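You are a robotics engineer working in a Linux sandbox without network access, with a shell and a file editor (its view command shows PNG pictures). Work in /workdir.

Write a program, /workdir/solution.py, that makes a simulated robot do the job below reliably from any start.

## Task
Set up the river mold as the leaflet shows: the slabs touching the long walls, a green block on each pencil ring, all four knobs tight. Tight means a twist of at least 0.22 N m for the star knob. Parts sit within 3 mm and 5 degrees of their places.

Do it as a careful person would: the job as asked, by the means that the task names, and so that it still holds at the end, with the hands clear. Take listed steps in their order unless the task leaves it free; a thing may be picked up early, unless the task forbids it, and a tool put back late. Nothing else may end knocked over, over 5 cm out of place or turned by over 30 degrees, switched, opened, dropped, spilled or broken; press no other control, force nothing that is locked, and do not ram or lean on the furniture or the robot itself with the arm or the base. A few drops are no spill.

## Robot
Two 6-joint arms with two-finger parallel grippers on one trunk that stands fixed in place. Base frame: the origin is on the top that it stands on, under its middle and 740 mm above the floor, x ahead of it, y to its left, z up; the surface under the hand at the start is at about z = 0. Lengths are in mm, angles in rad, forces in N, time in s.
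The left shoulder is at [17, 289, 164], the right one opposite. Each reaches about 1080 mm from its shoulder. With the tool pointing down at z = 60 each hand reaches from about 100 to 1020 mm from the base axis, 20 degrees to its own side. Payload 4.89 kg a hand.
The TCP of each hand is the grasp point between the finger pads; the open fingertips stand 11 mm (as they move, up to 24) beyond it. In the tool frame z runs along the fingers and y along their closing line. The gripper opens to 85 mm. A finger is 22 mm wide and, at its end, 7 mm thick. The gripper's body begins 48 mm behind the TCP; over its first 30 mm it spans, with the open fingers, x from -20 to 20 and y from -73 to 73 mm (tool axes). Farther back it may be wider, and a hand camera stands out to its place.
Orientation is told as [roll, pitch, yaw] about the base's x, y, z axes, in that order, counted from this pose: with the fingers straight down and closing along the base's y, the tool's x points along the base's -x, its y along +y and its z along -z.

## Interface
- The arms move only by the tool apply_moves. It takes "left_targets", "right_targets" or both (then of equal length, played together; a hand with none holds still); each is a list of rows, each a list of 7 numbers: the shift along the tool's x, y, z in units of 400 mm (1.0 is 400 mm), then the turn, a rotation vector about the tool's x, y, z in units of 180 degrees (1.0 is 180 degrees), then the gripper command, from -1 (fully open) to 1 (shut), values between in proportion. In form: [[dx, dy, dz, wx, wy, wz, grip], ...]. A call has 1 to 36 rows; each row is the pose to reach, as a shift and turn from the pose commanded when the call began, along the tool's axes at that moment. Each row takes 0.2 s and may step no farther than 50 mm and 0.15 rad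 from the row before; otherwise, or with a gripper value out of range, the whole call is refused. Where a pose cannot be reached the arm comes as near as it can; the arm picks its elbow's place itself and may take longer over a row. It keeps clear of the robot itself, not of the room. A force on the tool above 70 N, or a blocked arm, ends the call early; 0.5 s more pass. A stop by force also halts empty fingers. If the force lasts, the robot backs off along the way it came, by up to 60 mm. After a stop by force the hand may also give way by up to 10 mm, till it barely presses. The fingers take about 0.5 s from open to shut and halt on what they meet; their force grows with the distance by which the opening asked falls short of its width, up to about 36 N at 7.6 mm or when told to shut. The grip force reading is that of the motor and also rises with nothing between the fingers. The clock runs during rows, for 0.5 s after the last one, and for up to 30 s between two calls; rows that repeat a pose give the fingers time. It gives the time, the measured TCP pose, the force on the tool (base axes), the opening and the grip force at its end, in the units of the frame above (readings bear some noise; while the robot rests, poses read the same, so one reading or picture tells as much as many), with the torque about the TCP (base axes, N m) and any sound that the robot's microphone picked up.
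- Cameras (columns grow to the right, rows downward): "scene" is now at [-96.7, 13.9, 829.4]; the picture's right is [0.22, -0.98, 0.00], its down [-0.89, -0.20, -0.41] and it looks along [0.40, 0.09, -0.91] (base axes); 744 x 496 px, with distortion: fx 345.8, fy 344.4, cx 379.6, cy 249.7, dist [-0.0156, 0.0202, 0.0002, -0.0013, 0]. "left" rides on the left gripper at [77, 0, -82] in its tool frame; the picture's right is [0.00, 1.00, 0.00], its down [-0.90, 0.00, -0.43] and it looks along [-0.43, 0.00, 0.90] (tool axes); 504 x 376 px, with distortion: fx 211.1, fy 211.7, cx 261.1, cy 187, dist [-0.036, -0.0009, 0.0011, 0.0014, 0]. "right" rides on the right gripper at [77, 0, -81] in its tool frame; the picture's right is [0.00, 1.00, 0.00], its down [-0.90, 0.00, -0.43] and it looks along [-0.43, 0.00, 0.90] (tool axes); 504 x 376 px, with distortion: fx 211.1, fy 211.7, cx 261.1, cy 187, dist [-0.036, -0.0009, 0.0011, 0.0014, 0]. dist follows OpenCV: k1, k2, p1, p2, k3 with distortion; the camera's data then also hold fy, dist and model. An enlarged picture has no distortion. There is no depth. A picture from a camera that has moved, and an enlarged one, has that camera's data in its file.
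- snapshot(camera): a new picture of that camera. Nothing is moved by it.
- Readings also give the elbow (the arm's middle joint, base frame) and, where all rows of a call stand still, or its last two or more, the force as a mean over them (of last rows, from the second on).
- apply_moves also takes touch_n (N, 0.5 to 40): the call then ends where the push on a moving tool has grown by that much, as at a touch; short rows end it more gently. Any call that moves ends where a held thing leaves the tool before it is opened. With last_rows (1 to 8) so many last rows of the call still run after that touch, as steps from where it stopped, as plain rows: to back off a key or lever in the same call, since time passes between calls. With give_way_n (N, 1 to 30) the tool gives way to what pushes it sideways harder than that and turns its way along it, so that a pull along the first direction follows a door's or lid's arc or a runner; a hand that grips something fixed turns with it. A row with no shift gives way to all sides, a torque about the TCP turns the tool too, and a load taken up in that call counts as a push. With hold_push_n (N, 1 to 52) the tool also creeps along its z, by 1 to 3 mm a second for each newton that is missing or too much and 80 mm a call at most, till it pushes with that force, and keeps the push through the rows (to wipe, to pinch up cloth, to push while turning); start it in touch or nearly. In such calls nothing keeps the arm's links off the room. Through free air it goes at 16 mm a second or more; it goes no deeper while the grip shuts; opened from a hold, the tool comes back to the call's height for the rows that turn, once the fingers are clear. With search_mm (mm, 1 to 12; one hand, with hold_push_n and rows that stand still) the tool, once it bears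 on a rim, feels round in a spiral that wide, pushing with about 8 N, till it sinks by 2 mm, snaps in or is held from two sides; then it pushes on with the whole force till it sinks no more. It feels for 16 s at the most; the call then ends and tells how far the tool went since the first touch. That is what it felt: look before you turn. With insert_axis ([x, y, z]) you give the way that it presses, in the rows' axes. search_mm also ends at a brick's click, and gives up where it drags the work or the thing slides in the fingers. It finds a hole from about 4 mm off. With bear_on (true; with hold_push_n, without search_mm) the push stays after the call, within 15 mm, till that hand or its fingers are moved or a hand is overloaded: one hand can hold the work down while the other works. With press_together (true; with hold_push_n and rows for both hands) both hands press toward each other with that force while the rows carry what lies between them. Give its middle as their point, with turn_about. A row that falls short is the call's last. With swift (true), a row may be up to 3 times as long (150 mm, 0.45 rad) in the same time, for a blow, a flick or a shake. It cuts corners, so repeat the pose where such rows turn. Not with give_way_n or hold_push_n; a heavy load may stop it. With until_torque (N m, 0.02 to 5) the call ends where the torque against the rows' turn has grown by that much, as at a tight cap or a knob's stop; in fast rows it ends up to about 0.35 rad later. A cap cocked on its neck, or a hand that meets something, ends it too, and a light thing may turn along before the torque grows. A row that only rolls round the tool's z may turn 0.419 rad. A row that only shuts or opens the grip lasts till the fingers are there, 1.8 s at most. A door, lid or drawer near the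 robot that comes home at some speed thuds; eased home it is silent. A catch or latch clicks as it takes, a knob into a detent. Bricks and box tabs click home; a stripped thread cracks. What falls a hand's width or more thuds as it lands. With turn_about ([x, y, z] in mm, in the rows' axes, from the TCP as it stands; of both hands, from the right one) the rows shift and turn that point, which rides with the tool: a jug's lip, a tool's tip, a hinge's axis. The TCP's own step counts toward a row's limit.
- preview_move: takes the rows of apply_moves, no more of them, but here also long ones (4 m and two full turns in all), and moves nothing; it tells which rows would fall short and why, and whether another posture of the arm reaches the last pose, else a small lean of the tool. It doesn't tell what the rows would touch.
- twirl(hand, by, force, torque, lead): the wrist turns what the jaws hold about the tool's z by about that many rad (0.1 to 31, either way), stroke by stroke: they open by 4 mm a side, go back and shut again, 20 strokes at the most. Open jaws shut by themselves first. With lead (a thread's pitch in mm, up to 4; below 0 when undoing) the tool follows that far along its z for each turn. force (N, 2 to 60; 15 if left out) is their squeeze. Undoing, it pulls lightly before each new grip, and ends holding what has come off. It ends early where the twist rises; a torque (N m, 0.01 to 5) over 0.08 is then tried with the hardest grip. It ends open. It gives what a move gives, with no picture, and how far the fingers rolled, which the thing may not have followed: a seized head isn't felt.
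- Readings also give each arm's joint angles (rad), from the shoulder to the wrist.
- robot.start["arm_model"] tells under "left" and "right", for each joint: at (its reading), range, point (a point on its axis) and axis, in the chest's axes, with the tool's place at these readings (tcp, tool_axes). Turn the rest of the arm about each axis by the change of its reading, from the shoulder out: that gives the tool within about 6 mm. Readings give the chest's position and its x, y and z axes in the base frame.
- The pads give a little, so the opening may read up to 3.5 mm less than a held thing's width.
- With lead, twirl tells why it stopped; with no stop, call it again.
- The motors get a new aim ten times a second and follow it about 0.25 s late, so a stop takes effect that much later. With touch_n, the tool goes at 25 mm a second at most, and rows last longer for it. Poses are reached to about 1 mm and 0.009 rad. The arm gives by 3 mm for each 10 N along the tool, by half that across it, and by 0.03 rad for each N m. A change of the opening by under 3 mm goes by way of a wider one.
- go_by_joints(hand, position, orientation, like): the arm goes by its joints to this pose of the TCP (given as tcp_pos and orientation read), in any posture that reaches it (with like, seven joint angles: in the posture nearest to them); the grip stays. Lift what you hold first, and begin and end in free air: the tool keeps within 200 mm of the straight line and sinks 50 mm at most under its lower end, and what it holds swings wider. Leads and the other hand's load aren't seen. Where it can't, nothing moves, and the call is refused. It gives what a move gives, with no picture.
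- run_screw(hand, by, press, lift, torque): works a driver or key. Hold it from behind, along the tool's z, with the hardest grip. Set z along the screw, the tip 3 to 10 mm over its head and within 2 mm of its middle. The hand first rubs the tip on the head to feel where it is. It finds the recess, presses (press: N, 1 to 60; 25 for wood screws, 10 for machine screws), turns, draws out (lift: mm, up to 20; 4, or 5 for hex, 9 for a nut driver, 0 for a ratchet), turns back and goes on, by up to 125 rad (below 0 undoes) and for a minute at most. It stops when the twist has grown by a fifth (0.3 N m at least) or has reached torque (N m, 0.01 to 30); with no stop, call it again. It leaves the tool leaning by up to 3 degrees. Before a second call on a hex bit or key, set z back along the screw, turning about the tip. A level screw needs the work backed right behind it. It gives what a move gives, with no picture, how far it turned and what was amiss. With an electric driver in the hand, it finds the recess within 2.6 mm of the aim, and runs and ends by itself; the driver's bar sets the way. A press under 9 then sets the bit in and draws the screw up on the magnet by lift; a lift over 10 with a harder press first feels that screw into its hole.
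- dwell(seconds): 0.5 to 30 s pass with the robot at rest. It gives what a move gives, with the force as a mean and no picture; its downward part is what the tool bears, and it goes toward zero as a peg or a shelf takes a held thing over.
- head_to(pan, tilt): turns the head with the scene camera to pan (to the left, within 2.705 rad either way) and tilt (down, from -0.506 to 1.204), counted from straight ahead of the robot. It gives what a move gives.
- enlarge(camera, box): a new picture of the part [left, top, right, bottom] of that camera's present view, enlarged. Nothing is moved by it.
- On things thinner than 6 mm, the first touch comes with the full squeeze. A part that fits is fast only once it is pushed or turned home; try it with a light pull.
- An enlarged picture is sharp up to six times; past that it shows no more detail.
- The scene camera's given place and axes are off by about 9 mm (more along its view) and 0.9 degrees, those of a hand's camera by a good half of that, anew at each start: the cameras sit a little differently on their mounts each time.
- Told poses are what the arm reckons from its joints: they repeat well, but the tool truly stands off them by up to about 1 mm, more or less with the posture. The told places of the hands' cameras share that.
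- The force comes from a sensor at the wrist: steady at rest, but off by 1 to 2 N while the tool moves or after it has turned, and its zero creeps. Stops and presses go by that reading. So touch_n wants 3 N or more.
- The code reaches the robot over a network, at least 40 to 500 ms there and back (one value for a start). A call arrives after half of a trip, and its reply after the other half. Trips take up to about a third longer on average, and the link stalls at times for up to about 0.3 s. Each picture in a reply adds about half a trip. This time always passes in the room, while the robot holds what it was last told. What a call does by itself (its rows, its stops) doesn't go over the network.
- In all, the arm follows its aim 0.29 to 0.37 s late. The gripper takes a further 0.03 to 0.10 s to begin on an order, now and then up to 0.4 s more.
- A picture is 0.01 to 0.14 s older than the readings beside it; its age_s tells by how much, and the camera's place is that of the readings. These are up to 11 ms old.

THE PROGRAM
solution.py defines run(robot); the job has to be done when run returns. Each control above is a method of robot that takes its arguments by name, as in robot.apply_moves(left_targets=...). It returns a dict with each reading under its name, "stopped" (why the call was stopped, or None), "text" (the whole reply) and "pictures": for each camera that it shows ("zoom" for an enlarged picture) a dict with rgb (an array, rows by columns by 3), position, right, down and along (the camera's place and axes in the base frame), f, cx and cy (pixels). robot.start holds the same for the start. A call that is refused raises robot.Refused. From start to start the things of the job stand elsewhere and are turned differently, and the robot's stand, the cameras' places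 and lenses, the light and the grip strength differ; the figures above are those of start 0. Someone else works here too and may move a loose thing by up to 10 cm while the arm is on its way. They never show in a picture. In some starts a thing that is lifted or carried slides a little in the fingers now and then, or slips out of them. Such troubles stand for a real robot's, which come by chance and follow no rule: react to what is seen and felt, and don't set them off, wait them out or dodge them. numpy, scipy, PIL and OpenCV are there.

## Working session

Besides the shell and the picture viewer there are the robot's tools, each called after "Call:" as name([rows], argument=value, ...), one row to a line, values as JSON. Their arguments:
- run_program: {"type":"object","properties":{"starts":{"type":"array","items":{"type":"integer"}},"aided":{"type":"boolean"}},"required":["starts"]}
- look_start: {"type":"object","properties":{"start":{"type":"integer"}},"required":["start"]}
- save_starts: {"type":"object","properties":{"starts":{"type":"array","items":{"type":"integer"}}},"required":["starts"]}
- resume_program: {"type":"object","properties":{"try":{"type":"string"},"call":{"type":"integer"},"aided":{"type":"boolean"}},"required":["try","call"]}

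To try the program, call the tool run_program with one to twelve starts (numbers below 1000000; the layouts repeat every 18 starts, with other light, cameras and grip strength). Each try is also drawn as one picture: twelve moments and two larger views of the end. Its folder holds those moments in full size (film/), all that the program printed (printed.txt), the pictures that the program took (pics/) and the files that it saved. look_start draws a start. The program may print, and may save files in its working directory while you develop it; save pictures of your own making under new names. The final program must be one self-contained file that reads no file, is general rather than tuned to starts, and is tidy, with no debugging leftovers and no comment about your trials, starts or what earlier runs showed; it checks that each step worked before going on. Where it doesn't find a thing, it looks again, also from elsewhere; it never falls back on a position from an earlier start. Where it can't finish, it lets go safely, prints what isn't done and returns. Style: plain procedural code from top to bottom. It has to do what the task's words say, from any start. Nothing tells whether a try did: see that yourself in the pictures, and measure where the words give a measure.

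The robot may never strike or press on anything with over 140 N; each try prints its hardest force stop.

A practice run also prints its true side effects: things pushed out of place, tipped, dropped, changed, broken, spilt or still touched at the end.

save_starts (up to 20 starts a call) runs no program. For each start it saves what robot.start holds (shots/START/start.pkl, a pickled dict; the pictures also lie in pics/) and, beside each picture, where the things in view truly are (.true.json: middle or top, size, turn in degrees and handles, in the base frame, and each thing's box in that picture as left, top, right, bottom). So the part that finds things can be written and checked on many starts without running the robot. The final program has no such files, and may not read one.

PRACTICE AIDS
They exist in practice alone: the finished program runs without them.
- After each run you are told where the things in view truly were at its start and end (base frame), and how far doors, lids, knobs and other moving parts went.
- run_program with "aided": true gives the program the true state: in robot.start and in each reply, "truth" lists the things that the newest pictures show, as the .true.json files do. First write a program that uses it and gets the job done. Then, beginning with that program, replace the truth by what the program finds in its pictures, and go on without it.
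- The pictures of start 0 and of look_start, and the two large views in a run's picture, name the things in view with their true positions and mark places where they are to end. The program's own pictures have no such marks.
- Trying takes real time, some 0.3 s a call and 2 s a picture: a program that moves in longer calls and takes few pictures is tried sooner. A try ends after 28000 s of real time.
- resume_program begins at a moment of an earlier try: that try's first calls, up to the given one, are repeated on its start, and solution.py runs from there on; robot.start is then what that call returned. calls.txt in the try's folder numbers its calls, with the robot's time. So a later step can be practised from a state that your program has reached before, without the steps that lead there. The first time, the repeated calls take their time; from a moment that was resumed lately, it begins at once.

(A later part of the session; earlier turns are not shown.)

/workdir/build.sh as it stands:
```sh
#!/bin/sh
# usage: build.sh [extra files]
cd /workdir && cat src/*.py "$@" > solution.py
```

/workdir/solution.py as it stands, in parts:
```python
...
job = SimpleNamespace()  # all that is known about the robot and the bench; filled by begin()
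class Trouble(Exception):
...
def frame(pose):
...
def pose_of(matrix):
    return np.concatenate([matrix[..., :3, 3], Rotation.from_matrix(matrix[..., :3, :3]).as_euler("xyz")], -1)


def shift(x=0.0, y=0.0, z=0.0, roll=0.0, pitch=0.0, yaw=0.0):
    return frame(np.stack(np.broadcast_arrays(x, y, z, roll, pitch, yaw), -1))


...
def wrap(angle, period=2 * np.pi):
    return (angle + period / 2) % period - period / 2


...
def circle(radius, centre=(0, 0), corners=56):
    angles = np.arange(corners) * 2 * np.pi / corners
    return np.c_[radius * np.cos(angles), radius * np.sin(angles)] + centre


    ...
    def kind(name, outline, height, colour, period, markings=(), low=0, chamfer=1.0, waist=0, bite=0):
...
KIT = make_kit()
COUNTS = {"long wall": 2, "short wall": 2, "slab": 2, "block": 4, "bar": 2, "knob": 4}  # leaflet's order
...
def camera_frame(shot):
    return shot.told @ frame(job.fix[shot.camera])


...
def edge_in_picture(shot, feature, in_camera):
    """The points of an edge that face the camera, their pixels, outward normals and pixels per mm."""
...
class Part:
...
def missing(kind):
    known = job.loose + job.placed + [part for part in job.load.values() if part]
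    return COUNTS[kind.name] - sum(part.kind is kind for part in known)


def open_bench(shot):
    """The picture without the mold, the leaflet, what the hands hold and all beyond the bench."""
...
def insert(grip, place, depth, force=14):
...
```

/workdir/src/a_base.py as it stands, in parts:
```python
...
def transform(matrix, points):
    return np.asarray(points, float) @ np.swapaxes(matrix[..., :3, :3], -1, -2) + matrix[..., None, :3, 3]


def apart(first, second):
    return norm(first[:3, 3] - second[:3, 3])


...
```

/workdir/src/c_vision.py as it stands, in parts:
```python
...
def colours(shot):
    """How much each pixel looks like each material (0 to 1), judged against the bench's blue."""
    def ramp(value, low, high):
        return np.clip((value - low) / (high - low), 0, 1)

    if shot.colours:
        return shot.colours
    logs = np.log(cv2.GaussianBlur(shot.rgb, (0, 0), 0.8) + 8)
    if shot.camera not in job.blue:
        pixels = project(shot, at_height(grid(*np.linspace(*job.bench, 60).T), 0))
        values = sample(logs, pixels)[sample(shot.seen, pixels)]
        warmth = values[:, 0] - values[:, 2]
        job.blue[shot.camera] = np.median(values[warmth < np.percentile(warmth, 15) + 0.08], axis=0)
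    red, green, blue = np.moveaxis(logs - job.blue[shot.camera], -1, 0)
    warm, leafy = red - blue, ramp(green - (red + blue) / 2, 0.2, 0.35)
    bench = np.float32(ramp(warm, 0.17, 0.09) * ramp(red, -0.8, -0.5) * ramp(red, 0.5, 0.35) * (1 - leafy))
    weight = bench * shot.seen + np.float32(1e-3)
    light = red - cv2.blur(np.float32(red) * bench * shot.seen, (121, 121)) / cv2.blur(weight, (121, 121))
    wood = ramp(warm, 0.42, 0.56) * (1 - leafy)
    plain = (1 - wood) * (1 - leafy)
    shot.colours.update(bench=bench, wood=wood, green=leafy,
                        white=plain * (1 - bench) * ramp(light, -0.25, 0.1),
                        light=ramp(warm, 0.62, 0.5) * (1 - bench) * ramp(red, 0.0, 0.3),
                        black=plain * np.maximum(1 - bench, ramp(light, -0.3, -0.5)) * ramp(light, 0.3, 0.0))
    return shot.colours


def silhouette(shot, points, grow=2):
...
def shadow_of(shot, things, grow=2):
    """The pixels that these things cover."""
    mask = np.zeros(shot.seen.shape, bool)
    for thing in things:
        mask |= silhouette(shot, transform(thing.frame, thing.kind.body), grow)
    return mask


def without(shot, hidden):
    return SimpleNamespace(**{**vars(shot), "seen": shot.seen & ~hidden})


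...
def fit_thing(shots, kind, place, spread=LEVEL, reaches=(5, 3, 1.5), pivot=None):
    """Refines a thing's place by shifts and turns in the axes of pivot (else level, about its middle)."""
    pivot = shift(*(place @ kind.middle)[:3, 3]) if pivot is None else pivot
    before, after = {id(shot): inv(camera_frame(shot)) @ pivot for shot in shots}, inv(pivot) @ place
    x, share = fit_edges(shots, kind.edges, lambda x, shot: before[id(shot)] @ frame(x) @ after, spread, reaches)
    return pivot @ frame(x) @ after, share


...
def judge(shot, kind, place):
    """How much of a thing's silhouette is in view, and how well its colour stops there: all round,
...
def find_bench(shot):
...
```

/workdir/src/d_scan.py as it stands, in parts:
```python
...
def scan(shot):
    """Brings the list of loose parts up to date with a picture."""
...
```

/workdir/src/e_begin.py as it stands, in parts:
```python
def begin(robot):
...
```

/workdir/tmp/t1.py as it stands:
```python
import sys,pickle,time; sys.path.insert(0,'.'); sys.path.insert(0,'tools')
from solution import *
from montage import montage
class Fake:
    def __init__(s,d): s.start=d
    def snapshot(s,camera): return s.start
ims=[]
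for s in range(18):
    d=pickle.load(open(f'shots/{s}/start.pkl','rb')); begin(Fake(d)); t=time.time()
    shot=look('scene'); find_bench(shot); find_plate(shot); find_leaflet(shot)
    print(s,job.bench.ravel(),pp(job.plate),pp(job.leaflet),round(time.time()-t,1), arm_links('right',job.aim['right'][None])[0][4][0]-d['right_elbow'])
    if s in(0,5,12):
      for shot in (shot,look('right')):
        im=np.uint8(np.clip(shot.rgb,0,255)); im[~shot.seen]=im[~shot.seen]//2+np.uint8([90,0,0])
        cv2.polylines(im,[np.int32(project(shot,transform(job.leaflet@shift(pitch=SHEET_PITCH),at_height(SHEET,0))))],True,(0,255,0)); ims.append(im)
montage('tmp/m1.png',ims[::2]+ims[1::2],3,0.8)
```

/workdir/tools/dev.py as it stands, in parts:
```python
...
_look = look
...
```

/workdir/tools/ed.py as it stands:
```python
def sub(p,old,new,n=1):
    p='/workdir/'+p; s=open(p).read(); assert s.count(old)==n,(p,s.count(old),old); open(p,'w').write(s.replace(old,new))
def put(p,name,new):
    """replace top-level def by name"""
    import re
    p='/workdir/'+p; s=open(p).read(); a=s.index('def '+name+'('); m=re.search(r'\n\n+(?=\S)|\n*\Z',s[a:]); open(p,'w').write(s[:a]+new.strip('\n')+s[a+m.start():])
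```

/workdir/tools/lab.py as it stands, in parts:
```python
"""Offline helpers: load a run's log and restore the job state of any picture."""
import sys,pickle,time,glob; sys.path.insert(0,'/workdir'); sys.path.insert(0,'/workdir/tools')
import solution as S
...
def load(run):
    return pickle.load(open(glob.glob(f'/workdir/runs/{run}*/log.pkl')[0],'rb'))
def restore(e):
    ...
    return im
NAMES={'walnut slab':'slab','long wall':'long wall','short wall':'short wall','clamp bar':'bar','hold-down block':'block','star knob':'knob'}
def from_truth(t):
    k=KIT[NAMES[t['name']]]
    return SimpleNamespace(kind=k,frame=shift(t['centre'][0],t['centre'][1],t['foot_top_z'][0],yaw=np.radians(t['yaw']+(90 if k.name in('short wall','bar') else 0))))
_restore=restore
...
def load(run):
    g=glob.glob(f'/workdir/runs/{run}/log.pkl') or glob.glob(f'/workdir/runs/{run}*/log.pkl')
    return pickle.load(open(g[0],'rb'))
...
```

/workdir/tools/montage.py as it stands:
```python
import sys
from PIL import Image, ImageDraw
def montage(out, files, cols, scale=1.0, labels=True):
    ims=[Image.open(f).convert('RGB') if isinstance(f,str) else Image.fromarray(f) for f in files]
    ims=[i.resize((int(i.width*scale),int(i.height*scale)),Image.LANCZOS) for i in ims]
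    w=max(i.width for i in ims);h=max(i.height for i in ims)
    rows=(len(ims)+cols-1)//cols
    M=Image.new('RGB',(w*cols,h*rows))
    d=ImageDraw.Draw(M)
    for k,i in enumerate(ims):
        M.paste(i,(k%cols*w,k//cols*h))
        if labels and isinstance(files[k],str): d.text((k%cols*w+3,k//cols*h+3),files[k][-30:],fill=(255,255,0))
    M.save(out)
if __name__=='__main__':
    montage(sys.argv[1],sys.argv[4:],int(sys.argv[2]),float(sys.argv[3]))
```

```bash
cd /workdir && sed 's/  */ /g' runs/012_start0/log.txt | cut -c1-260 | sed -n '23,75p'; for s in 0 1 7 15; do echo == $s; grep -v '^   \.' runs/012_start$s/log.txt | sed 's/  */ /g' | cut -c1-330; done
```

```text
 .23 look#8 left get_bearings>calibrate [ 0.06 -0.17 0.94 -0.09 -0.11 0.1 ]
 .24 t=54.8 l park>travel [400.6 479.9 298.1 -0.1 -0.1 -0.1] F [0.2, -0.6, -0.8] T [0.09, 0.01, 0.0] w 85.2 
 .25 look#9 scene search 
 .26 t=60.2 l view>travel [ 25.9 602.4 168.5 -0.2 19.9 -0.2] F [-0.7, 0.7, -0.5] T [-0.08, -0.06, 0.01] w 85.2 
 .27 look#10 left search>view [ 0.72 1.02 -2.78 -0.19 -0.16 -0.27]
 .28 t=64.5 l view>travel [280.3 488.7 177.6 0.1 0.1 -30.1] F [0.4, 1.1, 0.2] T [-0.12, 0.08, -0.01] w 85.2 
 .29 look#11 left search>view [ 0.1 0.39 0.19 0.12 0.08 -0.14]
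 .30 t=68.2 l park>travel [400.8 479.8 299.3 -0.2 0. 0.2] F [-0.3, -0.3, -0.7] T [0.03, -0.05, 0.0] w 85.2 
 .31 t=71.3 r view>travel [ 174.6 -274.4 172.1 0. 20.2 30.4] F [1.8, -0.3, -0.5] T [0.0, 0.26, -0.04] w 85.2 
 .32 look#12 right search>view [ 2.05 -0.89 -0.23 0. 0.16 0.36]
 .33 t=75.4 r park>travel [ 479.2 -320.6 299.5 0.1 0.2 -0.2] F [-0.1, 0.5, -0.1] T [-0.08, 0.0, -0.01] w 85.2 
 .34 t=78.2 l view>travel [419.5 297.1 177.6 -0.2 0. 0.2] F [0.0, 0.1, -0.1] T [-0.02, 0.0, 0.02] w 85.2 
 .35 look#13 left search>view [ 0.94 0.42 0.43 -0.21 -0.02 0.16]
 .36 t=81.9 l park>travel [400.1 479.1 299.4 0. -0.2 0.2] F [0.3, 0.1, -0.2] T [-0.02, 0.05, 0.0] w 85.2 
 .37 t=84.6 r view>travel [ 522.6 -113.3 178.7 0.1 0.1 -0.2] F [0.0, 0.0, 0.1] T [-0.02, 0.01, 0.01] w 85.2 
 .38 look#14 right search>view [ 0.49 -0.69 0.6 0.12 0.15 -0.27]
 .39 t=88.4 r park>travel [ 479. -320. 299.7 0. -0.2 0.3] F [0.4, 0.3, 0.0] T [-0.05, 0.05, -0.03] w 85.2 
 .40 t=91.1 l view>travel [293.2 306.7 177.2 0. -0.2 0.2] F [0.2, -0.2, 0.6] T [0.02, 0.03, 0.02] w 85.2 
 .41 look#15 left search>view [ 0.02 0.24 0.1 0.05 -0.22 0.13]
 .42 t=95.2 l view>travel [438.3 536. 176.9 0.2 0. 0.2] F [-0.5, -0.9, -0.3] T [0.11, -0.08, 0.0] w 85.2 
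 .43 look#16 left search>view [-0.09 -0.41 -0.59 0.24 -0.01 0.11]
 .44 t=98.4 l park>travel [400.7 479.6 299.5 -0.3 0.2 -0.3] F [0.1, 0.2, -0.3] T [-0.02, 0.0, -0.01] w 85.2 
 .45 t=101.3 r view>travel [ 653.7 -190. 166.1 0. -17.4 30.1] F [0.5, -0.5, 1.8] T [0.06, 0.12, 0.07] w 85.2 
 .46 look#17 right search>view [-0.11 0.71 0.25 0.01 -0.22 0.04]
 .47 t=106.2 r view>travel [ 131.7 -252.7 145.5 0.1 40.1 30.1] F [2.4, -0.3, -1.5] T [-0.1, 0.39, -0.13] w 85.2 
 .48 look#18 right search>view [ 0.26 -2.13 0.18 0.12 0. 0.03]
 .49 t=110.5 r park>travel [ 479.4 -317.6 300.2 -0.3 0. 0.1] F [0.1, 0.1, -0.1] T [-0.01, 0.0, 0.0] w 85.2 
 .50 t=113.0 l view>travel [250.7 501.7 172.3 -0.3 20.3 -0.3] F [-0.8, -0.2, -0.6] T [0.05, -0.08, -0.03] w 85.2 
 .51 look#19 left search>view [ 0.61 0.57 1.01 -0.34 0.24 -0.31]
 .52 t=116.0 l park>travel [400.1 479.2 299.1 0. -0.2 -0.2] F [-1.2, 0.2, 0.0] T [-0.02, -0.18, 0.0] w 85.2 
 .53 look#20 scene search 
 .54 t=120.5 l view>travel [ 19.8 622.2 171.4 0.1 20. 25.9] F [-1.0, 0.1, -2.1] T [-0.09, -0.06, 0.01] w 85.2 
 .55 look#21 left search>view [-0.52 -0.22 0.11 0.15 -0.01 -0.12]
 .56 t=127.7 l view>travel [346.5 185.5 260.9 -0.2 -15. 102.4] F [-0.5, -3.7, -1.7] T [0.44, -0.21, 0.03] w 85.2 
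 .57 t=130.2 l view>travel [189.1 271.6 165.2 0.1 -17.1 86.1] F [-1.0, -2.9, -1.2] T [0.32, -0.28, 0.03] w 85.2 
 .58 look#22 left search>view [ 1.66 0.89 -0.01 0.13 0.11 0.13]
 .59 t=134.4 l view>travel [375.7 532.8 178.5 -0.3 0. 86.1] F [-1.1, -3.0, -1.6] T [0.3, -0.26, 0.05] w 85.2 
 .60 look#23 left search>view [-0.21 0.2 0.95 -0.26 -0.03 0.09]
 .61 t=138.9 l park>travel [399.8 478.6 299.5 0.2 0. 0.1] F [-0.6, -0.6, -0.7] T [0.09, -0.09, 0.0] w 85.2 
 .62 t=143.1 r view>travel [ 223.8 -441.5 172. -0.2 20.2 56.1] F [2.5, -0.7, 0.1] T [0.06, 0.33, -0.09] w 85.2 
 .63 look#24 right search>view [ 0.58 1.27 -0.15 -0.24 0.19 0.15]
 .64 t=147.6 r view>travel [ 154.1 -255.5 173.3 0. 19.7 85.9] F [3.6, -1.3, 0.6] T [0.15, 0.45, -0.12] w 85.2 
 .65 look#25 right search>view [-0.42 -0.84 0.92 -0.03 -0.29 -0.09]
 .66 t=153.9 r view>travel [ 42.2 -101.9 166. 0.3 -17.3 175.9] F [3.4, -2.0, 3.8] T [0.27, 0.27, 0.02] w 85.2 
 .67 look#26 right search>view [ 0.28 0.68 -0.05 0.29 -0.04 -0.13]
 .68 t=160.0 r park>travel [ 427.3 -294.1 282.9 0.2 -2. 21.1] F [0.5, -0.5, 0.6] T [0.05, 0.06, 0.0] w 85.2 
 .69 t=162.1 r park>travel [ 480.3 -319.9 299.1 0.2 0.2 0.4] F [-0.1, 0.3, 0.1] T [-0.04, -0.02, -0.02] w 85.2 
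 .70 t=165.8 l view>travel [271. 636.8 177.9 -0.1 -0.2 85.7] F [-0.6, -1.6, -2.0] T [0.12, -0.19, 0.05] w 85.2 
 .71 look#27 left search>view [ 0.11 -0.74 0.51 -0.06 -0.16 -0.28]
 .72 t=170.6 l view>travel [317.4 514.4 189.6 0. -0.1 5.8] F [-0.6, 0.6, 0.2] T [-0.09, -0.1, 0.01] w 85.2 
 .73 look#28 left view [ 0.68 0.77 0.38 0. -0.07 0.49]
PICK long wall left [327.31 514.56 0.03 -0.01 -0. 5.22] grip [ 0. 0. 47.77 0. 0. 0. ] gap 30.0 final True grooves 0.68 loose 16 t 170.6
 .74 t=173.3 l pick_up>travel [326.9 514. 78.9 0.2 0.1 4.8] F [-0.3, 0.3, 0.3] T [-0.04, -0.06, 0.02] w 30.0 
== 0
PICK long wall left [327.31 514.56 0.03 -0.01 -0. 5.22] grip [ 0. 0. 47.77 0. 0. 0. ] gap 30.0 final True grooves 0.68 loose 16 t 170.6
PICK long wall left [ 365.36 621.66 0.03 0.03 -0.01 -159.67] grip [ 0. 0. 47.77 0. 0. 180. ] gap 30.0 final True grooves 1.34 loose 15 t 202.7
 [100 t=224.4 l insert>lower [282.6 90.5 64.8 -0.1 -0.3 -89.9] F [-0.1, 0.0, -1.4] T [-0.06, -0.03, -0.02] w 20.0 stopped in row 19 (left hand): TOUCH
PICK short wall right [520. -73.99 0. -0.03 0.01 84.37] grip [ 0. 0. 47.95 0. 0. 0. ] gap 22.0 final True grooves 0.0 loose 14 t 237.2
PICK short wall right [225.59 -88.24 -0.04 0. 0. 87.89] grip [ 0. 0. 47.95 0. 0. 0. ] gap 22.0 final True grooves 0.0 loose 13 t 270.8
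PICK slab left [403.97 417.21 -0.7 -0. 0.04 -4.71] grip [28. 7.86 26.99 0. 0. 0. ] gap 57.3 final True grooves 0.0 loose 12 t 304.4
slab [-1. 0.41 -0.04 0. 0. -0.25] 0.7567567567567568
PICK slab left [390.26 302.06 -0.48 -0.01 -0.03 173.02] grip [ 28. 7.86 26.99 0. 0. 180. ] gap 53.3 final True grooves 0.0 loose 11 t 344.8
TROUBLE the slab isn't where it was
PICK slab left [395.2 355.94 -0.18 -0. -0.01 177.81] grip [ 28. 7.86 26.99 0. 0. 180. ] gap 57.3 final True grooves 0.0 loose 11 t 354.5
TROUBLE no room to push the slab
real 532 cpu 28 pictures 69
== 1
PICK long wall left [516.95 507.72 0.01 0. 0.01 173.48] grip [ 0. 0. 47.77 0. 0. 180. ] gap 30.0 final True grooves 0.37 loose 16 t 87.9
PICK long wall left [ 378.73 582.44 0.09 0.03 0.02 -171.25] grip [ 0. 0. 47.77 0. 0. 180. ] gap 30.0 final True grooves 1.45 loose 15 t 120.0
PICK short wall right [ 366.35 -126.27 -0.03 -0. 0. 17.23] grip [ 0. 0. 47.95 0. 0. 0. ] gap 22.0 final True grooves 0.0 loose 14 t 157.0
 [85 t=167.7 r carry>travel [ 366.1 -125.3 80.5 0.2 0.1 17.4] F [0.2, 0.1, -0.1] T [-0.02, 0.01, 0.0] w 0.0 stopped in row 1 (right hand): the held thing left the tool; the commanded pose is now the measured one
TROUBLE the right hand stopped on its way: stopped in row 1 (right hand): the held thing left the tool; the commanded pose is now the measured one
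PICK short wall right [ 366.1 -125.38 -0.05 -0. 0. 17.05] grip [ 0. 0. 47.95 0. 0. 0. ] gap 22.0 final True grooves 0.0 loose 14 t 174.4
TROUBLE the short wall isn't where it was
TROUBLE the short wall isn't where it was
TROUBLE the short wall isn't where it was
PICK slab left [391.99 316.89 -0.21 -0.01 -0.01 179.72] grip [ 28. 7.86 26.99 0. 0. 180. ] gap 57.3 final True grooves 0.0 loose 12 t 241.4
slab [-0.08 0.51 -0.06 0. -0. -0.11] 0.9087837837837838
PICK slab left [336.15 419.3 -0.47 0.01 0.04 -4.1 ] grip [28. 7.86 26.99 0. 0. 0. ] gap 57.3 final True grooves 0.0 loose 11 t 285.4
 [165 t=307.1 l insert>lower [338.3 118.2 46. -0.2 0.6 90. ] F [-0.5, 0.4, -0.1] T [-0.11, -0.13, 0.03] w 47.7 stopped in row 13 (left hand): TOUCH
TROUBLE no room to push the slab
real 449 cpu 24 pictures 64
== 7
PICK long wall left [302.44 496.95 -0.03 -0.02 -0. 8.96] grip [ 0. 0. 47.77 0. 0. 0. ] gap 30.0 final True grooves 1.17 loose 16 t 134.1
PICK long wall left [ 416. 604.27 0.02 0.04 -0.02 -167.33] grip [ 0. 0. 47.77 0. 0. 180. ] gap 30.0 final True grooves 1.29 loose 15 t 163.8
 [88 t=174.6 l carry>travel [401.1 544.4 164.1 0.3 0.2 0.7] F [0.0, 0.9, 0.0] T [-0.07, -0.02, 0.01] w 0.0 stopped in row 8 (left hand): the held thing left the tool; the commanded pose is now the measured one
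TROUBLE the left hand stopped on its way: stopped in row 8 (left hand): the held thing left the tool; the commanded pose is now the measured one
PICK long wall left [ 413.56 603.7 -0.03 0. -0. -166.97] grip [ 0. 0. 47.77 0. 0. 180. ] gap 30.0 final True grooves 0.7 loose 15 t 180.6
 [100 t=190.1 l carry>travel [414. 604. 79.6 0.3 0.2 13. ] F [0.1, -0.1, 0.0] T [0.01, 0.0, 0.01] w 0.0 stopped in row 2 (left hand): the held thing left the tool; the commanded pose is now the measured one
TROUBLE the left hand stopped on its way: stopped in row 2 (left hand): the held thing left the tool; the commanded pose is now the measured one
PICK long wall left [ 412.76 603.56 -0.01 -0. -0. -166.75] grip [ 0. 0. 47.77 0. 0. 180. ] gap 30.0 final True grooves 0.63 loose 15 t 206.4
PICK short wall right [ 642.45 -153.76 -0.02 0.01 -0. 154.28] grip [ 0. 0. 47.95 0. 0. 180. ] gap 22.0 final True grooves 0.0 loose 14 t 237.6
 [141 t=260.6 r insert>lower [369.7 226.2 69.9 0.2 0.4 -0.4] F [-0.1, -0.4, 1.9] T [0.02, 0.0, -0.01] w 12.0 stopped in row 13 (right hand): TOUCH
 [142 t=267.6 r insert>feel_in [371.1 225.1 70.1 0.6 0.3 0. ] F [0.0, 0.1, 0.5] T [-0.02, 0.02, 0.01] w 12.0 the right tool went since the first touch: [1.4, -1.0, 0.0] | stopped in row 8 (right hand): it sank and bears again, or is held from two sides; the commanded pose is now the measured one
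PICK short wall right [165.93 -84.72 -0.01 0. 0. 86.44] grip [ 3.83 0. 47.37 0. 17.19 0. ] gap 22.0 final True grooves 0.0 loose 13 t 276.8
PICK slab left [383.32 404.75 -1. 0.05 0.03 -0.36] grip [28. 7.86 26.99 0. 0. 0. ] gap 57.3 final True grooves 0.0 loose 12 t 306.8
slab [-1.14 0.17 -0.05 -0. 0. -0.55] 0.7804054054054054
PICK slab left [398.51 310.2 -0.7 0.05 0.01 -1.18] grip [28. 7.86 26.99 0. 0. 0. ] gap 57.3 final True grooves 0.0 loose 11 t 345.3
TROUBLE no room to push the slab
real 544 cpu 29 pictures 75
== 15
PICK long wall left [323.22 494.25 0.03 -0. -0. 8.7 ] grip [ 0. 0. 47.77 0. 0. 0. ] gap 30.0 final True grooves 1.12 loose 16 t 83.7
PICK long wall left [ 430.58 585.1 0.11 0.01 -0.02 -167.47] grip [ 0. 0. 47.77 0. 0. 180. ] gap 30.0 final True grooves 0.97 loose 15 t 114.5
 [68 t=136.8 l insert>lower [283.3 89.3 65. 0. -0.3 -89.8] F [-0.2, -0.2, -2.8] T [0.02, -0.02, -0.02] w 20.0 stopped in row 19 (left hand): TOUCH
PICK short wall right [ 534.18 -208.17 -0.01 0. 0. 6.73] grip [ 0. 0. 47.95 0. 0. 0. ] gap 22.0 final True grooves 0.0 loose 14 t 148.0
PICK short wall right [ 291.79 -372.36 0.05 0. 0. 97.81] grip [ 0. 0. 47.95 0. 0. 180. ] gap 22.0 final True grooves 0.0 loose 13 t 179.2
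 [105 t=201.8 r insert>lower [369.1 -45.7 69.7 0. 0. -0.1] F [0.5, 0.2, 0.9] T [-0.01, 0.02, 0.03] w 12.0 stopped in row 13 (right hand): TOUCH
 [106 t=209.1 r insert>feel_in [369.2 -44.5 69.3 -0.8 0. 0.1] F [0.5, -0.2, 1.1] T [0.01, 0.01, 0.02] w 12.0 the right tool went since the first touch: [0.2, 1.2, -0.2] | stopped in row 8 (right hand): it sank and bears again, or is held from two sides; the commanded pose is now the measured one
PICK slab left [275.41 402.7 -0.37 0.01 0.03 -2.08] grip [29.49 7.86 26.88 0. 8.59 0. ] gap 57.3 final True grooves 0.0 loose 12 t 219.3
 [119 t=231.2 l carry>travel [347.9 276.2 78.5 2.6 10.5 -35.8] F [2.3, 6.1, -1.2] T [0.33, -0.15, 0.6] w 64.8 stops so far: 1, the hardest at 73 N | stopped in row 7 (left hand): the force on the tool passed its limit at 73 N (the readings are from after the stop); the commanded pose is now the measured one
TROUBLE the left hand stopped on its way: stopped in row 7 (left hand): the force on the tool passed its limit at 73 N (the readings are from after the stop); the commanded pose is now the measured one
real 343 cpu 14 pictures 43
```

```bash
cd /workdir && cat > tools/lab.py.new <<'E'
"""Offline helpers: load a run's log and restore the job state of any picture."""
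import os; os.environ['OPENBLAS_NUM_THREADS']='1'
import sys,pickle,time,glob,copy; sys.path.insert(0,'/workdir'); sys.path.insert(0,'/workdir/tools')
import solution as S
from solution import *
from montage import montage
np.set_printoptions(legacy='1.25')
def load(run):
    g=glob.glob(f'/workdir/runs/{run}/log.pkl') or glob.glob(f'/workdir/runs/{run}*/log.pkl')
    return pickle.load(open(g[0],'rb'))
def _back(x):
    if getattr(x,'part',None) is True:
        p=Part(KIT[x.kind],x.frame); vars(p).update({k:v for k,v in vars(x).items() if k not in('kind','part')}); return p
    if isinstance(x,SimpleNamespace) and hasattr(x,'kind'):
        p=Part(KIT[x.kind.name],x.frame); p.held=getattr(x,'held',None); return p
    if isinstance(x,list): return [_back(v) for v in x]
    if isinstance(x,dict): return {k:_back(v) for k,v in x.items()}
    return copy.deepcopy(x)
def restore(e):
    vars(job).clear(); vars(job).update(_back(e['job']))
    s=copy.copy(e['shot']); s.rgb=np.float32(s.rgb); s.mixes={}; s.colours={}; s.number=getattr(s,"number",e["call"]); return s
def show(shot,mask=True):
    im=np.uint8(np.clip(shot.rgb,0,255)).copy()
    if mask: im[~shot.seen]=im[~shot.seen]//4*3+np.uint8([40,0,0])
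    return im
def draw(im,shot,kind,place,col=(0,255,0),scale=1):
    for f in kind.edges:
        for p in edge_in_picture(shot,f,inv(camera_frame(shot))@place)[1]:
            if abs(p).max()<3000: cv2.circle(im,tuple(np.int32(np.round((p+.5)*scale-.5))),0,col)
    return im
NAMES={'walnut slab':'slab','long wall':'long wall','short wall':'short wall','clamp bar':'bar','hold-down block':'block','star knob':'knob'}
def from_truth(t):
    k=KIT[NAMES[t['name']]]
    return Part(k,shift(t['centre'][0],t['centre'][1],t['foot_top_z'][0],yaw=np.radians(t['yaw']+(90 if k.name in('short wall','bar') else 0))))
def truths(e): return [from_truth(t) for t in e['truth'] if t['name'] in NAMES]
def err(p,T):
    c=[t for t in T if t.kind is p.kind]
    if not c: return np.full(3,999.)
    t=min(c,key=lambda t:norm(t.frame[:3,3]-p.frame[:3,3])); d=pose_of(inv(t.frame)@p.frame)
    return np.r_[d[:2],np.degrees(wrap(d[5]+(np.pi/2 if p.kind.name=='knob' else 0),p.kind.period)) if p.kind.period else 0]
def pics(specs,cols=3,scale=.8,mask=True,out='/workdir/tmp/m1.png'):
    """specs: {run: [picture numbers]}; draws the known parts"""
    ims=[]
    for r,ks in specs.items():
        L=load(r)
        for k in ks:
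            s=restore(L[k]); im=show(open_bench(s) if mask==2 else s,mask)
            if mask:
                for p in job.loose+job.placed: draw(im,s,p.kind,p.frame,(255,0,255) if p.doubted else (0,255,0))
            cv2.putText(im,f'{r[4:]} #{k}',(5,20),0,.6,(255,255,0),2); ims.append(im)
    montage(out,ims,cols,scale)
E
sed -n '/^def why/,$p' tools/lab.py >> tools/lab.py.new; mv tools/lab.py.new tools/lab.py
grep -B1 "isn't where" runs/012_start1/log.txt; ./py - <<'E'
from lab import *
for r in ('012_start0','012_start7'):
  L=load(r)
  for i in range(9,29):
    restore(L[i]); print(i,[n for n in COUNTS if missing(KIT[n])],end=' ')
  print()
E
```

```text
   .107 look#39 right view [-1.08  0.24 -0.41  0.06 -0.11 -0.12]
TROUBLE the short wall isn't where it was
--
   .114 look#42 right view [-0.16 -0.03  0.16  0.11  0.27 -0.06]
TROUBLE the short wall isn't where it was
--
   .121 look#45 right view [-0.27  0.55  0.06 -0.06  0.09 -0.04]
TROUBLE the short wall isn't where it was
9 ['long wall', 'short wall', 'slab', 'block', 'bar', 'knob'] 10 ['long wall', 'short wall', 'slab'] 11 ['long wall', 'short wall', 'slab'] 12 ['long wall', 'short wall', 'slab'] 13 ['long wall', 'short wall', 'slab'] 14 ['long wall', 'short wall', 'slab'] 15 ['long wall', 'slab'] 16 ['long wall'] 17 ['long wall'] 18 ['long wall'] 19 ['long wall'] 20 ['long wall'] 21 ['long wall'] 22 ['long wall'] 23 ['long wall'] 24 ['long wall'] 25 ['long wall'] 26 ['long wall'] 27 ['long wall'] 28 [] 
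9 ['long wall', 'short wall', 'slab', 'block', 'bar', 'knob'] 10 ['long wall', 'slab', 'knob'] 11 ['long wall', 'slab', 'knob'] 12 ['long wall', 'slab', 'knob'] 13 ['long wall', 'slab', 'knob'] 14 ['long wall', 'slab', 'knob'] 15 ['long wall', 'knob'] 16 ['long wall', 'knob'] 17 ['long wall', 'knob'] 18 ['long wall', 'knob'] 19 ['long wall', 'knob'] 20 ['long wall', 'knob'] 21 ['long wall', 'knob'] 22 ['long wall', 'knob'] 23 ['knob'] 24 ['knob'] 25 ['knob'] 26 [] 27 [] 28 [] 
```

```bash
cd /workdir && ./py -c "
from lab import *
pics({'012_start0':[20,10,16,19,23],'012_start7':[10,20,24],'012_start1':[39]},3,.8,2)"
```

```text
(no output)
```

View /workdir/tmp/m1.png

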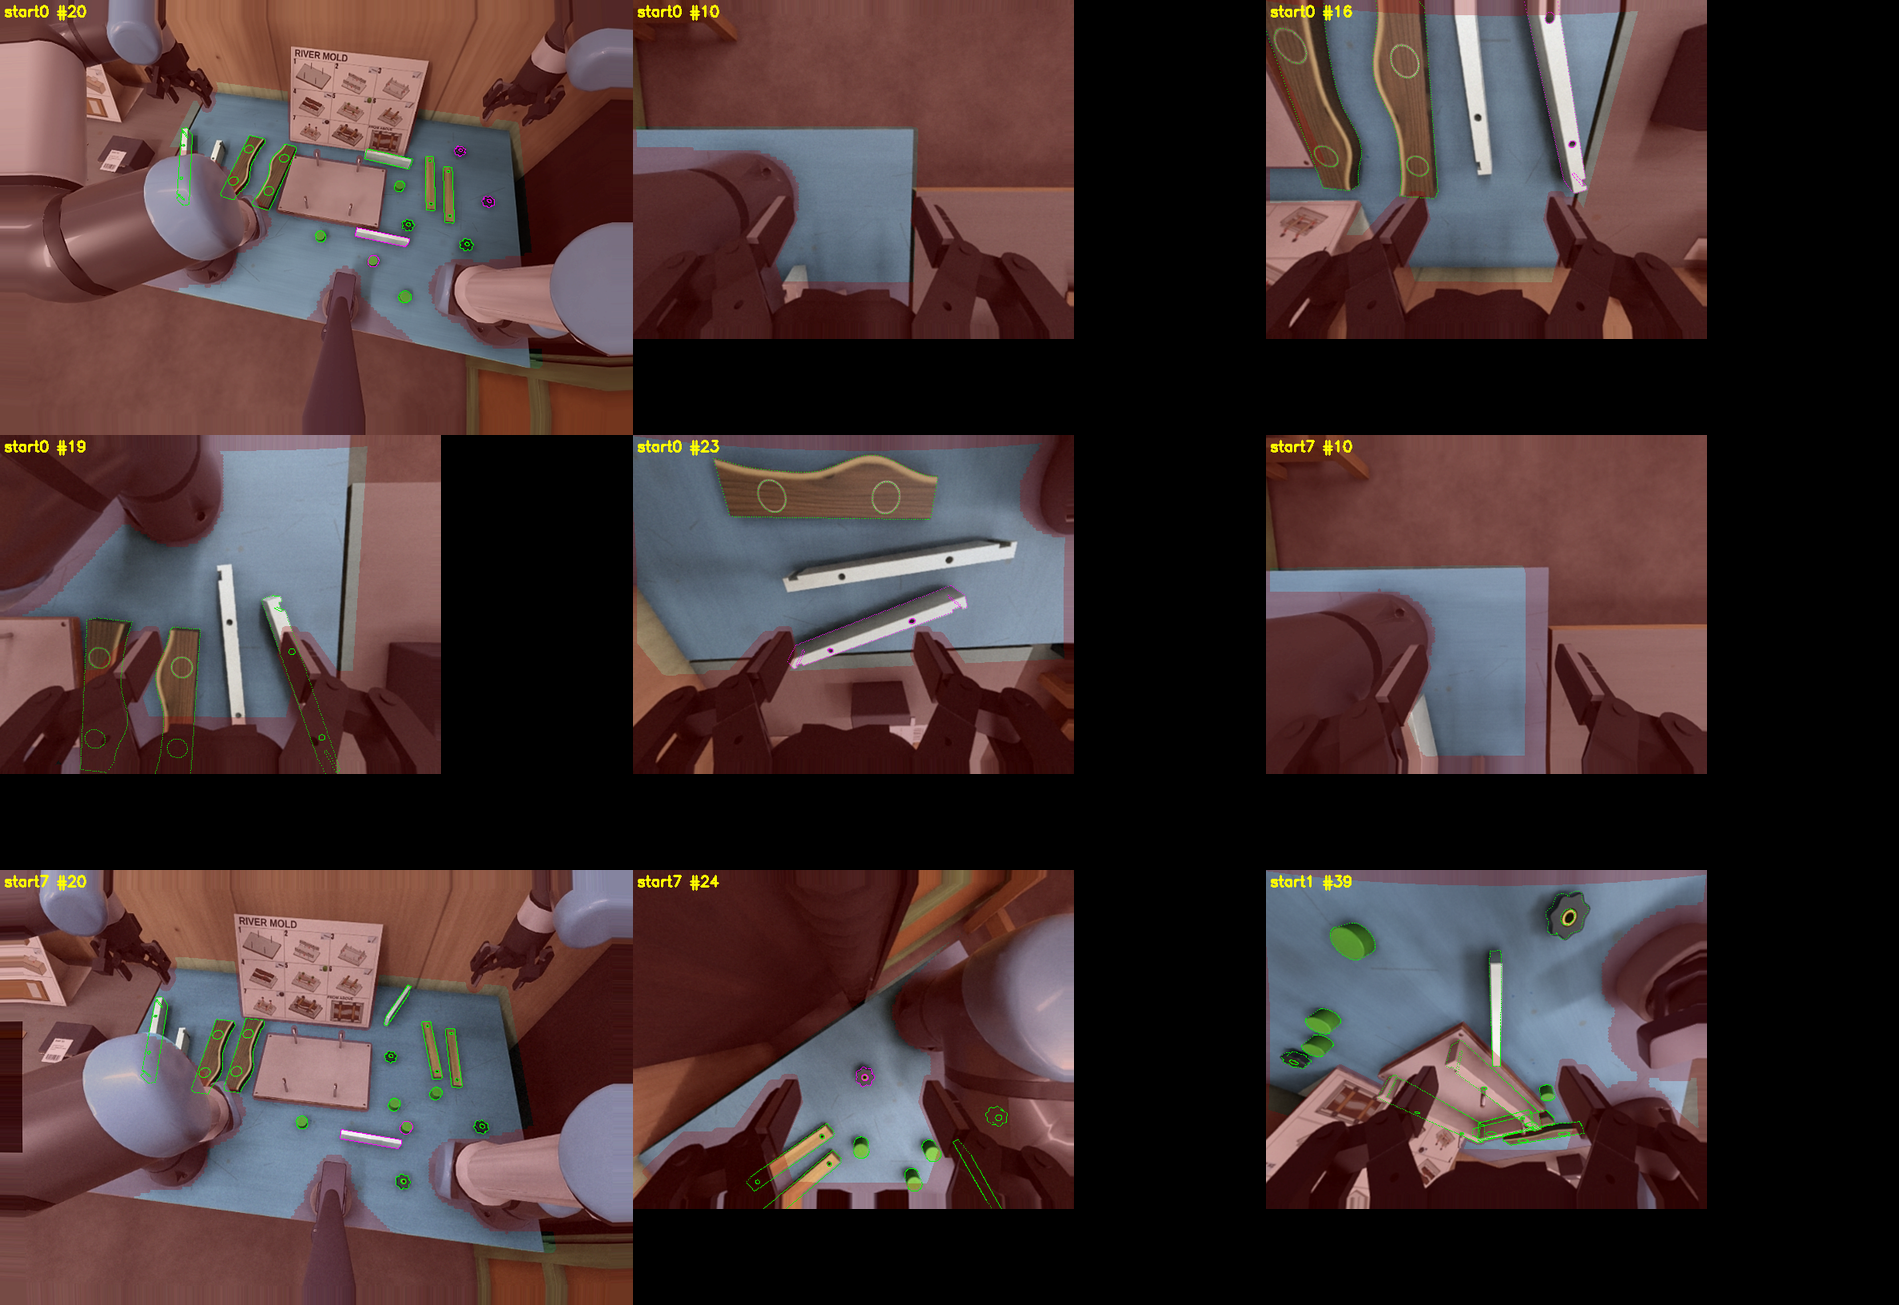

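```bash
cd /workdir && cat > tmp/t8.py <<'E'
from lab import *
R={k:[] for k in('side','top','near','knob','knobnear')}
for r in ['012_start0','012_start1','012_start7','012_start15','010_start2','010_start4']:
    L=load(r); Q={k:[] for k in R}
    for e in L[10::2]:
        s=restore(e)
        if any(job.load.values()): continue
        s=open_bench(s); c=colours(s)
        logs = np.log(cv2.GaussianBlur(s.rgb, (0, 0), 0.8) + 8)-job.blue[s.camera]; red=logs[...,0]; warm=red-logs[...,2]
        w=c['bench']*s.seen+np.float32(1e-3); light=red-cv2.blur(np.float32(red)*c['bench']*s.seen,(121,121))/cv2.blur(w,(121,121))
        X=np.dstack([red,warm,light,c['bench'],c['white'],c['black']])
        T=[t for t in truths(e) if t.frame[2,3]<1]; allm=shadow_of(s,T,3)
        for t in T:
            if apart(t.frame,s.told)>2*s.f: continue
            m=shadow_of(s,[t],1); oth=shadow_of(s,[u for u in T if u is not t]); ok=s.seen&~oth
            if 'wall' in t.kind.name:
                top=silhouette(s,transform(t.frame,t.kind.body[t.kind.body[:,2]>1]),2)
                Q['side'].append(X[ndimage.binary_erosion(m,iterations=4)&~top&ok]); Q['top'].append(X[ndimage.binary_erosion(top,iterations=5)&ok]); Q['near'].append(X[ndimage.binary_dilation(m,iterations=6)&~allm&ok])
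            if t.kind.name=='knob':
                Q['knob'].append(X[ndimage.binary_erosion(m,iterations=6)&ok]); Q['knobnear'].append(X[ndimage.binary_dilation(m,iterations=4)&~allm&ok])
    print(r)
    for k,v in Q.items():
        if v: v=np.vstack(v); print('  %-8s'%k,*[np.percentile(v[:,i],[2,15,50,95]) for i in range(3)],v[:,3:].mean(0))
E
./py tmp/t8.py
```

```text
012_start0
  side     [-0.95 -0.31 -0.19  0.18] [0.23 0.26 0.3  0.35] [-0.73 -0.13  0.03  0.52] [0.   0.71 0.7 ]
  top      [-0.42  0.35  0.6   0.73] [0.24 0.28 0.31 0.4 ] [-0.3   0.52  0.71  0.88] [0.01 0.96 0.05]
  near     [-1.25 -0.83 -0.27  0.1 ] [-0.01  0.    0.03  0.26] [-0.9  -0.67 -0.1   0.07] [0.7  0.02 0.31]
  knob     [-1.46 -1.14 -0.85 -0.17] [0.   0.21 0.35 1.32] [-1.1  -0.79 -0.54  0.03] [0.01 0.01 0.8 ]
  knobnear [-0.68 -0.55 -0.38  0.21] [-0.03 -0.02  0.    0.04] [-0.49 -0.25 -0.09  0.1 ] [0.93 0.01 0.1 ]
012_start1
  side     [-0.84 -0.58 -0.32 -0.06] [0.26 0.28 0.3  0.35] [-0.43 -0.25 -0.07  0.28] [0.   0.51 0.82]
  top      [-0.53  0.39  0.64  0.76] [0.31 0.34 0.35 0.41] [-0.37  0.61  0.78  0.98] [0.   0.96 0.04]
  near     [-1.44 -0.9  -0.34 -0.  ] [-0.02  0.    0.02  0.18] [-1.04 -0.58 -0.1   0.06] [0.74 0.   0.29]
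  knob     [-1.66 -1.35 -0.58  0.12] [0.   0.19 0.28 1.1 ] [-1.29 -0.9  -0.26  0.4 ] [0.   0.02 0.8 ]
  knobnear [-1.03 -0.81 -0.41 -0.1 ] [-0.04 -0.01  0.01  0.09] [-0.66 -0.47 -0.07  0.09] [0.74 0.   0.27]
012_start7
  side     [-0.75 -0.42 -0.14  0.49] [0.26 0.3  0.32 0.42] [-0.41 -0.16  0.1   0.58] [0.   0.74 0.55]
  top      [-0.75  0.37  0.63  0.75] [0.29 0.34 0.35 0.41] [-0.51  0.63  0.81  0.97] [0.   0.95 0.05]
  near     [-1.05 -0.65 -0.28  0.02] [-0.    0.01  0.04  0.13] [-0.74 -0.39 -0.11  0.09] [0.82 0.02 0.19]
  knob     [-1.6  -1.18 -0.58  0.42] [0.02 0.21 0.3  1.09] [-1.67 -1.09 -0.5   0.25] [0.02 0.13 0.75]
  knobnear [-0.66 -0.46 -0.05  0.22] [-0.03 -0.01  0.03  0.11] [-0.84 -0.43 -0.09  0.03] [0.92 0.   0.19]
012_start15
  side     [-1.23 -0.8  -0.22  0.38] [0.24 0.25 0.32 0.52] [-1.26 -0.78 -0.06  0.35] [0.   0.48 0.64]
  top      [-0.24  0.34  0.57  0.61] [0.27 0.3  0.32 0.39] [-0.03  0.57  0.75  0.93] [0.   0.97 0.02]
  near     [-1.52 -0.79 -0.42  0.02] [-0.02 -0.    0.02  0.14] [-1.15 -0.49 -0.11  0.09] [0.73 0.01 0.28]
  knob     [-1.82 -1.38 -0.98 -0.5 ] [0.01 0.08 0.27 1.11] [-1.62 -1.21 -0.72 -0.27] [0.01 0.   0.83]
  knobnear [-1.3  -0.4  -0.29 -0.04] [-0.04 -0.03 -0.02  0.11] [-1.05 -0.23 -0.08  0.06] [0.9  0.01 0.12]
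010_start2
  side     [-0.47 -0.25 -0.04  0.59] [0.13 0.18 0.25 0.35] [-0.53 -0.21  0.12  0.69] [0.03 0.71 0.51]
  top      [-0.    0.53  0.73  1.04] [0.01 0.3  0.34 0.39] [0.05 0.63 0.78 1.01] [0.04 0.95 0.02]
  near     [-0.66 -0.38 -0.14  0.54] [-0.03 -0.    0.02  0.31] [-0.6  -0.31 -0.09  0.57] [0.89 0.07 0.1 ]
  knob     [-1.31 -1.03 -0.82 -0.05] [-0.01  0.1   0.3   1.26] [-1.26 -0.93 -0.74 -0.13] [0.06 0.01 0.78]
  knobnear [-0.77 -0.34 -0.16  0.34] [-0.04 -0.02 -0.    0.04] [-0.58 -0.25 -0.09  0.14] [0.96 0.01 0.07]
010_start4
  side     [-0.54 -0.18  0.17  0.57] [0.22 0.28 0.32 0.37] [-0.57 -0.13  0.22  0.7 ] [0.   0.79 0.42]
  top      [-0.05  0.64  0.83  1.07] [0.24 0.32 0.34 0.38] [0.05 0.66 0.81 0.97] [0.01 0.98 0.02]
  near     [-0.87 -0.39 -0.14  0.27] [-0.02 -0.    0.02  0.08] [-0.78 -0.36 -0.08  0.12] [0.93 0.02 0.13]
  knob     [-1.38 -1.16 -0.62  0.02] [0.01 0.16 0.31 1.13] [-1.17 -0.94 -0.51 -0.  ] [0.02 0.01 0.82]
  knobnear [-0.91 -0.47 -0.05  0.26] [-0.03 -0.02  0.01  0.06] [-0.57 -0.25 -0.05  0.18] [0.92 0.03 0.06]
```

```bash
cd /workdir && ./py - <<'E'
from ed import *
V='src/c_vision.py'
sub(V,'ramp(red, -0.8, -0.5)','ramp(red, -1.4, -1.1)')
sub(V,'* ramp(light, -0.25, 0.1),','* (0.7 * ramp(light, -1.2, -0.8) + 0.3 * ramp(light, -0.3, 0.2)),')
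E
cat > tmp/t9.py <<'E'
# follow/discover against truth on newer logs
from lab import *
ims=[]; n=0
for r in sys.argv[1:]:
    L=load(r)
    for i,e in enumerate(L):
        if i<9 or not(e['by'][-1] in('search','view') or e['by'][-1]=='pick_up' and e['job']['gap'][e['shot'].camera]>0): continue
        s=restore(e); T=[t for t in truths(e) if t.frame[2,3]<1]; job.loose=[]; scan(s); out=[]; o=open_bench(s); im=show(o)
        for p in job.loose:
            d=err(p,T); draw(im,s,p.kind,p.frame); n+=1
            if abs(d[:2]).max()>(8 if s.camera=='scene' else 5) or abs(d[2])>(20 if p.kind.round else 2): out.append(('BAD',p.kind.name,d))
        for q in T:
            v=judge(without(o,shadow_of(o,[u for u in T if u is not q])),q.kind,q.frame)
            if v.in_view>.85 and v.ends==2 and abs(err(q,job.loose)[:2]).max()>8 and s.f/apart(q.frame,s.told)>(.6 if s.camera!='scene' else 0):
                pl,sh=fit_thing([s],q.kind,q.frame@shift(yaw=-np.pi/2*q.kind.round)); out.append(('MISS',q.kind.name,round(sh,2),round(judge(o,q.kind,pl).score,2))); draw(im,s,q.kind,pl,(255,0,255))
        if out: print(r,i,s.camera,*out); cv2.putText(im,f'{r[4:]} #{i}',(5,20),0,.6,(255,255,0),2); ims.append(im)
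print(n,'found')
if ims: montage('tmp/m_%s.png'%sys.argv[1],ims[:9],3,.8)
E
./build.sh tools/dev.py; (./py tmp/t9.py 012_start0 012_start15 > tmp/o1 2>&1 & ./py tmp/t9.py 012_start1 012_start7 >tmp/o2 2>&1; wait); cat tmp/o1 tmp/o2; ./py tmp/t1.py | cut -c1-32 | tr '\n' ' '
```

```text
012_start0 20 scene ('BAD', 'knob', array([-0.49,  2.3 , 20.63]))
012_start0 46 right ('MISS', 'bar', 0.54, 0.07)
Traceback (most recent call last):
  File "/workdir/tmp/t9.py", line 7, in <module>
    if i<9 or not(e['by'][-1] in('search','view') or e['by'][-1]=='pick_up' and e['job']['gap'][e['shot'].camera]>0): continue
                  ~~~~~~~^^^^
IndexError: list index out of range
012_start1 9 scene ('MISS', 'slab', 0.73, 0.4)
012_start1 15 left ('MISS', 'slab', 1.0, 0.83)
Traceback (most recent call last):
  File "/workdir/tmp/t9.py", line 7, in <module>
    if i<9 or not(e['by'][-1] in('search','view') or e['by'][-1]=='pick_up' and e['job']['gap'][e['shot'].camera]>0): continue
                  ~~~~~~~^^^^
IndexError: list index out of range
   .0 look#0 scene   0 [ -50. -530.  770.  660.] [373    .0 look#1 right  [ 0.58 -0.53    .0 look#2 scene   1 [ -52. -508.  750.  686.] [368    .0 look#3 scene   2 [ -70. -502.  740.  704.] [355    .0 look#4 scene   3 [ -56. -504.  736.  688.] [360    .0 look#5 scene   /workdir/solution.py:626: RuntimeWarning: Mean of empty slice.
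  to_camera, centre = inv(camera_frame(shot)), positions.mean(0)
numpy/_core/_methods.py:136: RuntimeWarning: invalid value encountered in divide
  ret = um.true_divide(
Traceback (most recent call last):
  File "/workdir/tmp/t1.py", line 10, in <module>
    shot=look('scene'); find_bench(shot); find_plate(shot); find_leaflet(shot)
                                                            ~~~~~~~~~~~~^^^^^^
  File "/workdir/solution.py", line 693, in find_leaflet
    best, scores = search_outline(shot, colours(shot)["light"], marking(SHEET, 0, 48, "light", "falls"),
                   ~~~~~~~~~~~~~~^^^^^^^^^^^^^^^^^^^^^^^^^^^^^^^^^^^^^^^^^^^^^^^^^^^^^^^^^^^^^^^^^^^^^^^
  File "/workdir/solution.py", line 634, in search_outline
    some = np.searchsorted(weights, np.linspace(0, weights[-1], 48, endpoint=False))
                                                   ~~~~~~~^^^^
IndexError: index -1 is out of bounds for axis 0 with size 0
```

```bash
cd /workdir && sed -i "s/if i<9 or not(/if i<9 or not e['by'] or not(/" tmp/t9.py && ./py - <<'E'
from lab import *
class Fake:
    def __init__(s,d): s.start=d
    def snapshot(s,camera): return s.start
ims=[]
for s in range(18):
    d=pickle.load(open(f'shots/{s}/start.pkl','rb')); begin(Fake(d)); shot=S._look('scene'); find_bench(shot)
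    if abs(job.bench.ravel()-(-50,-505,750,695)).max()>45:
        print(s,job.bench.ravel()); ims+=[show(shot),np.uint8(np.dstack([colours(shot)['bench']*255]*3))]
montage('tmp/m1.png',ims[:4],2,.8)
E
```

```text
Traceback (most recent call last):
  File "<stdin>", line 10, in <module>
  File "/workdir/tools/montage.py", line 6, in montage
    w=max(i.width for i in ims);h=max(i.height for i in ims)
ValueError: max() iterable argument is empty
```

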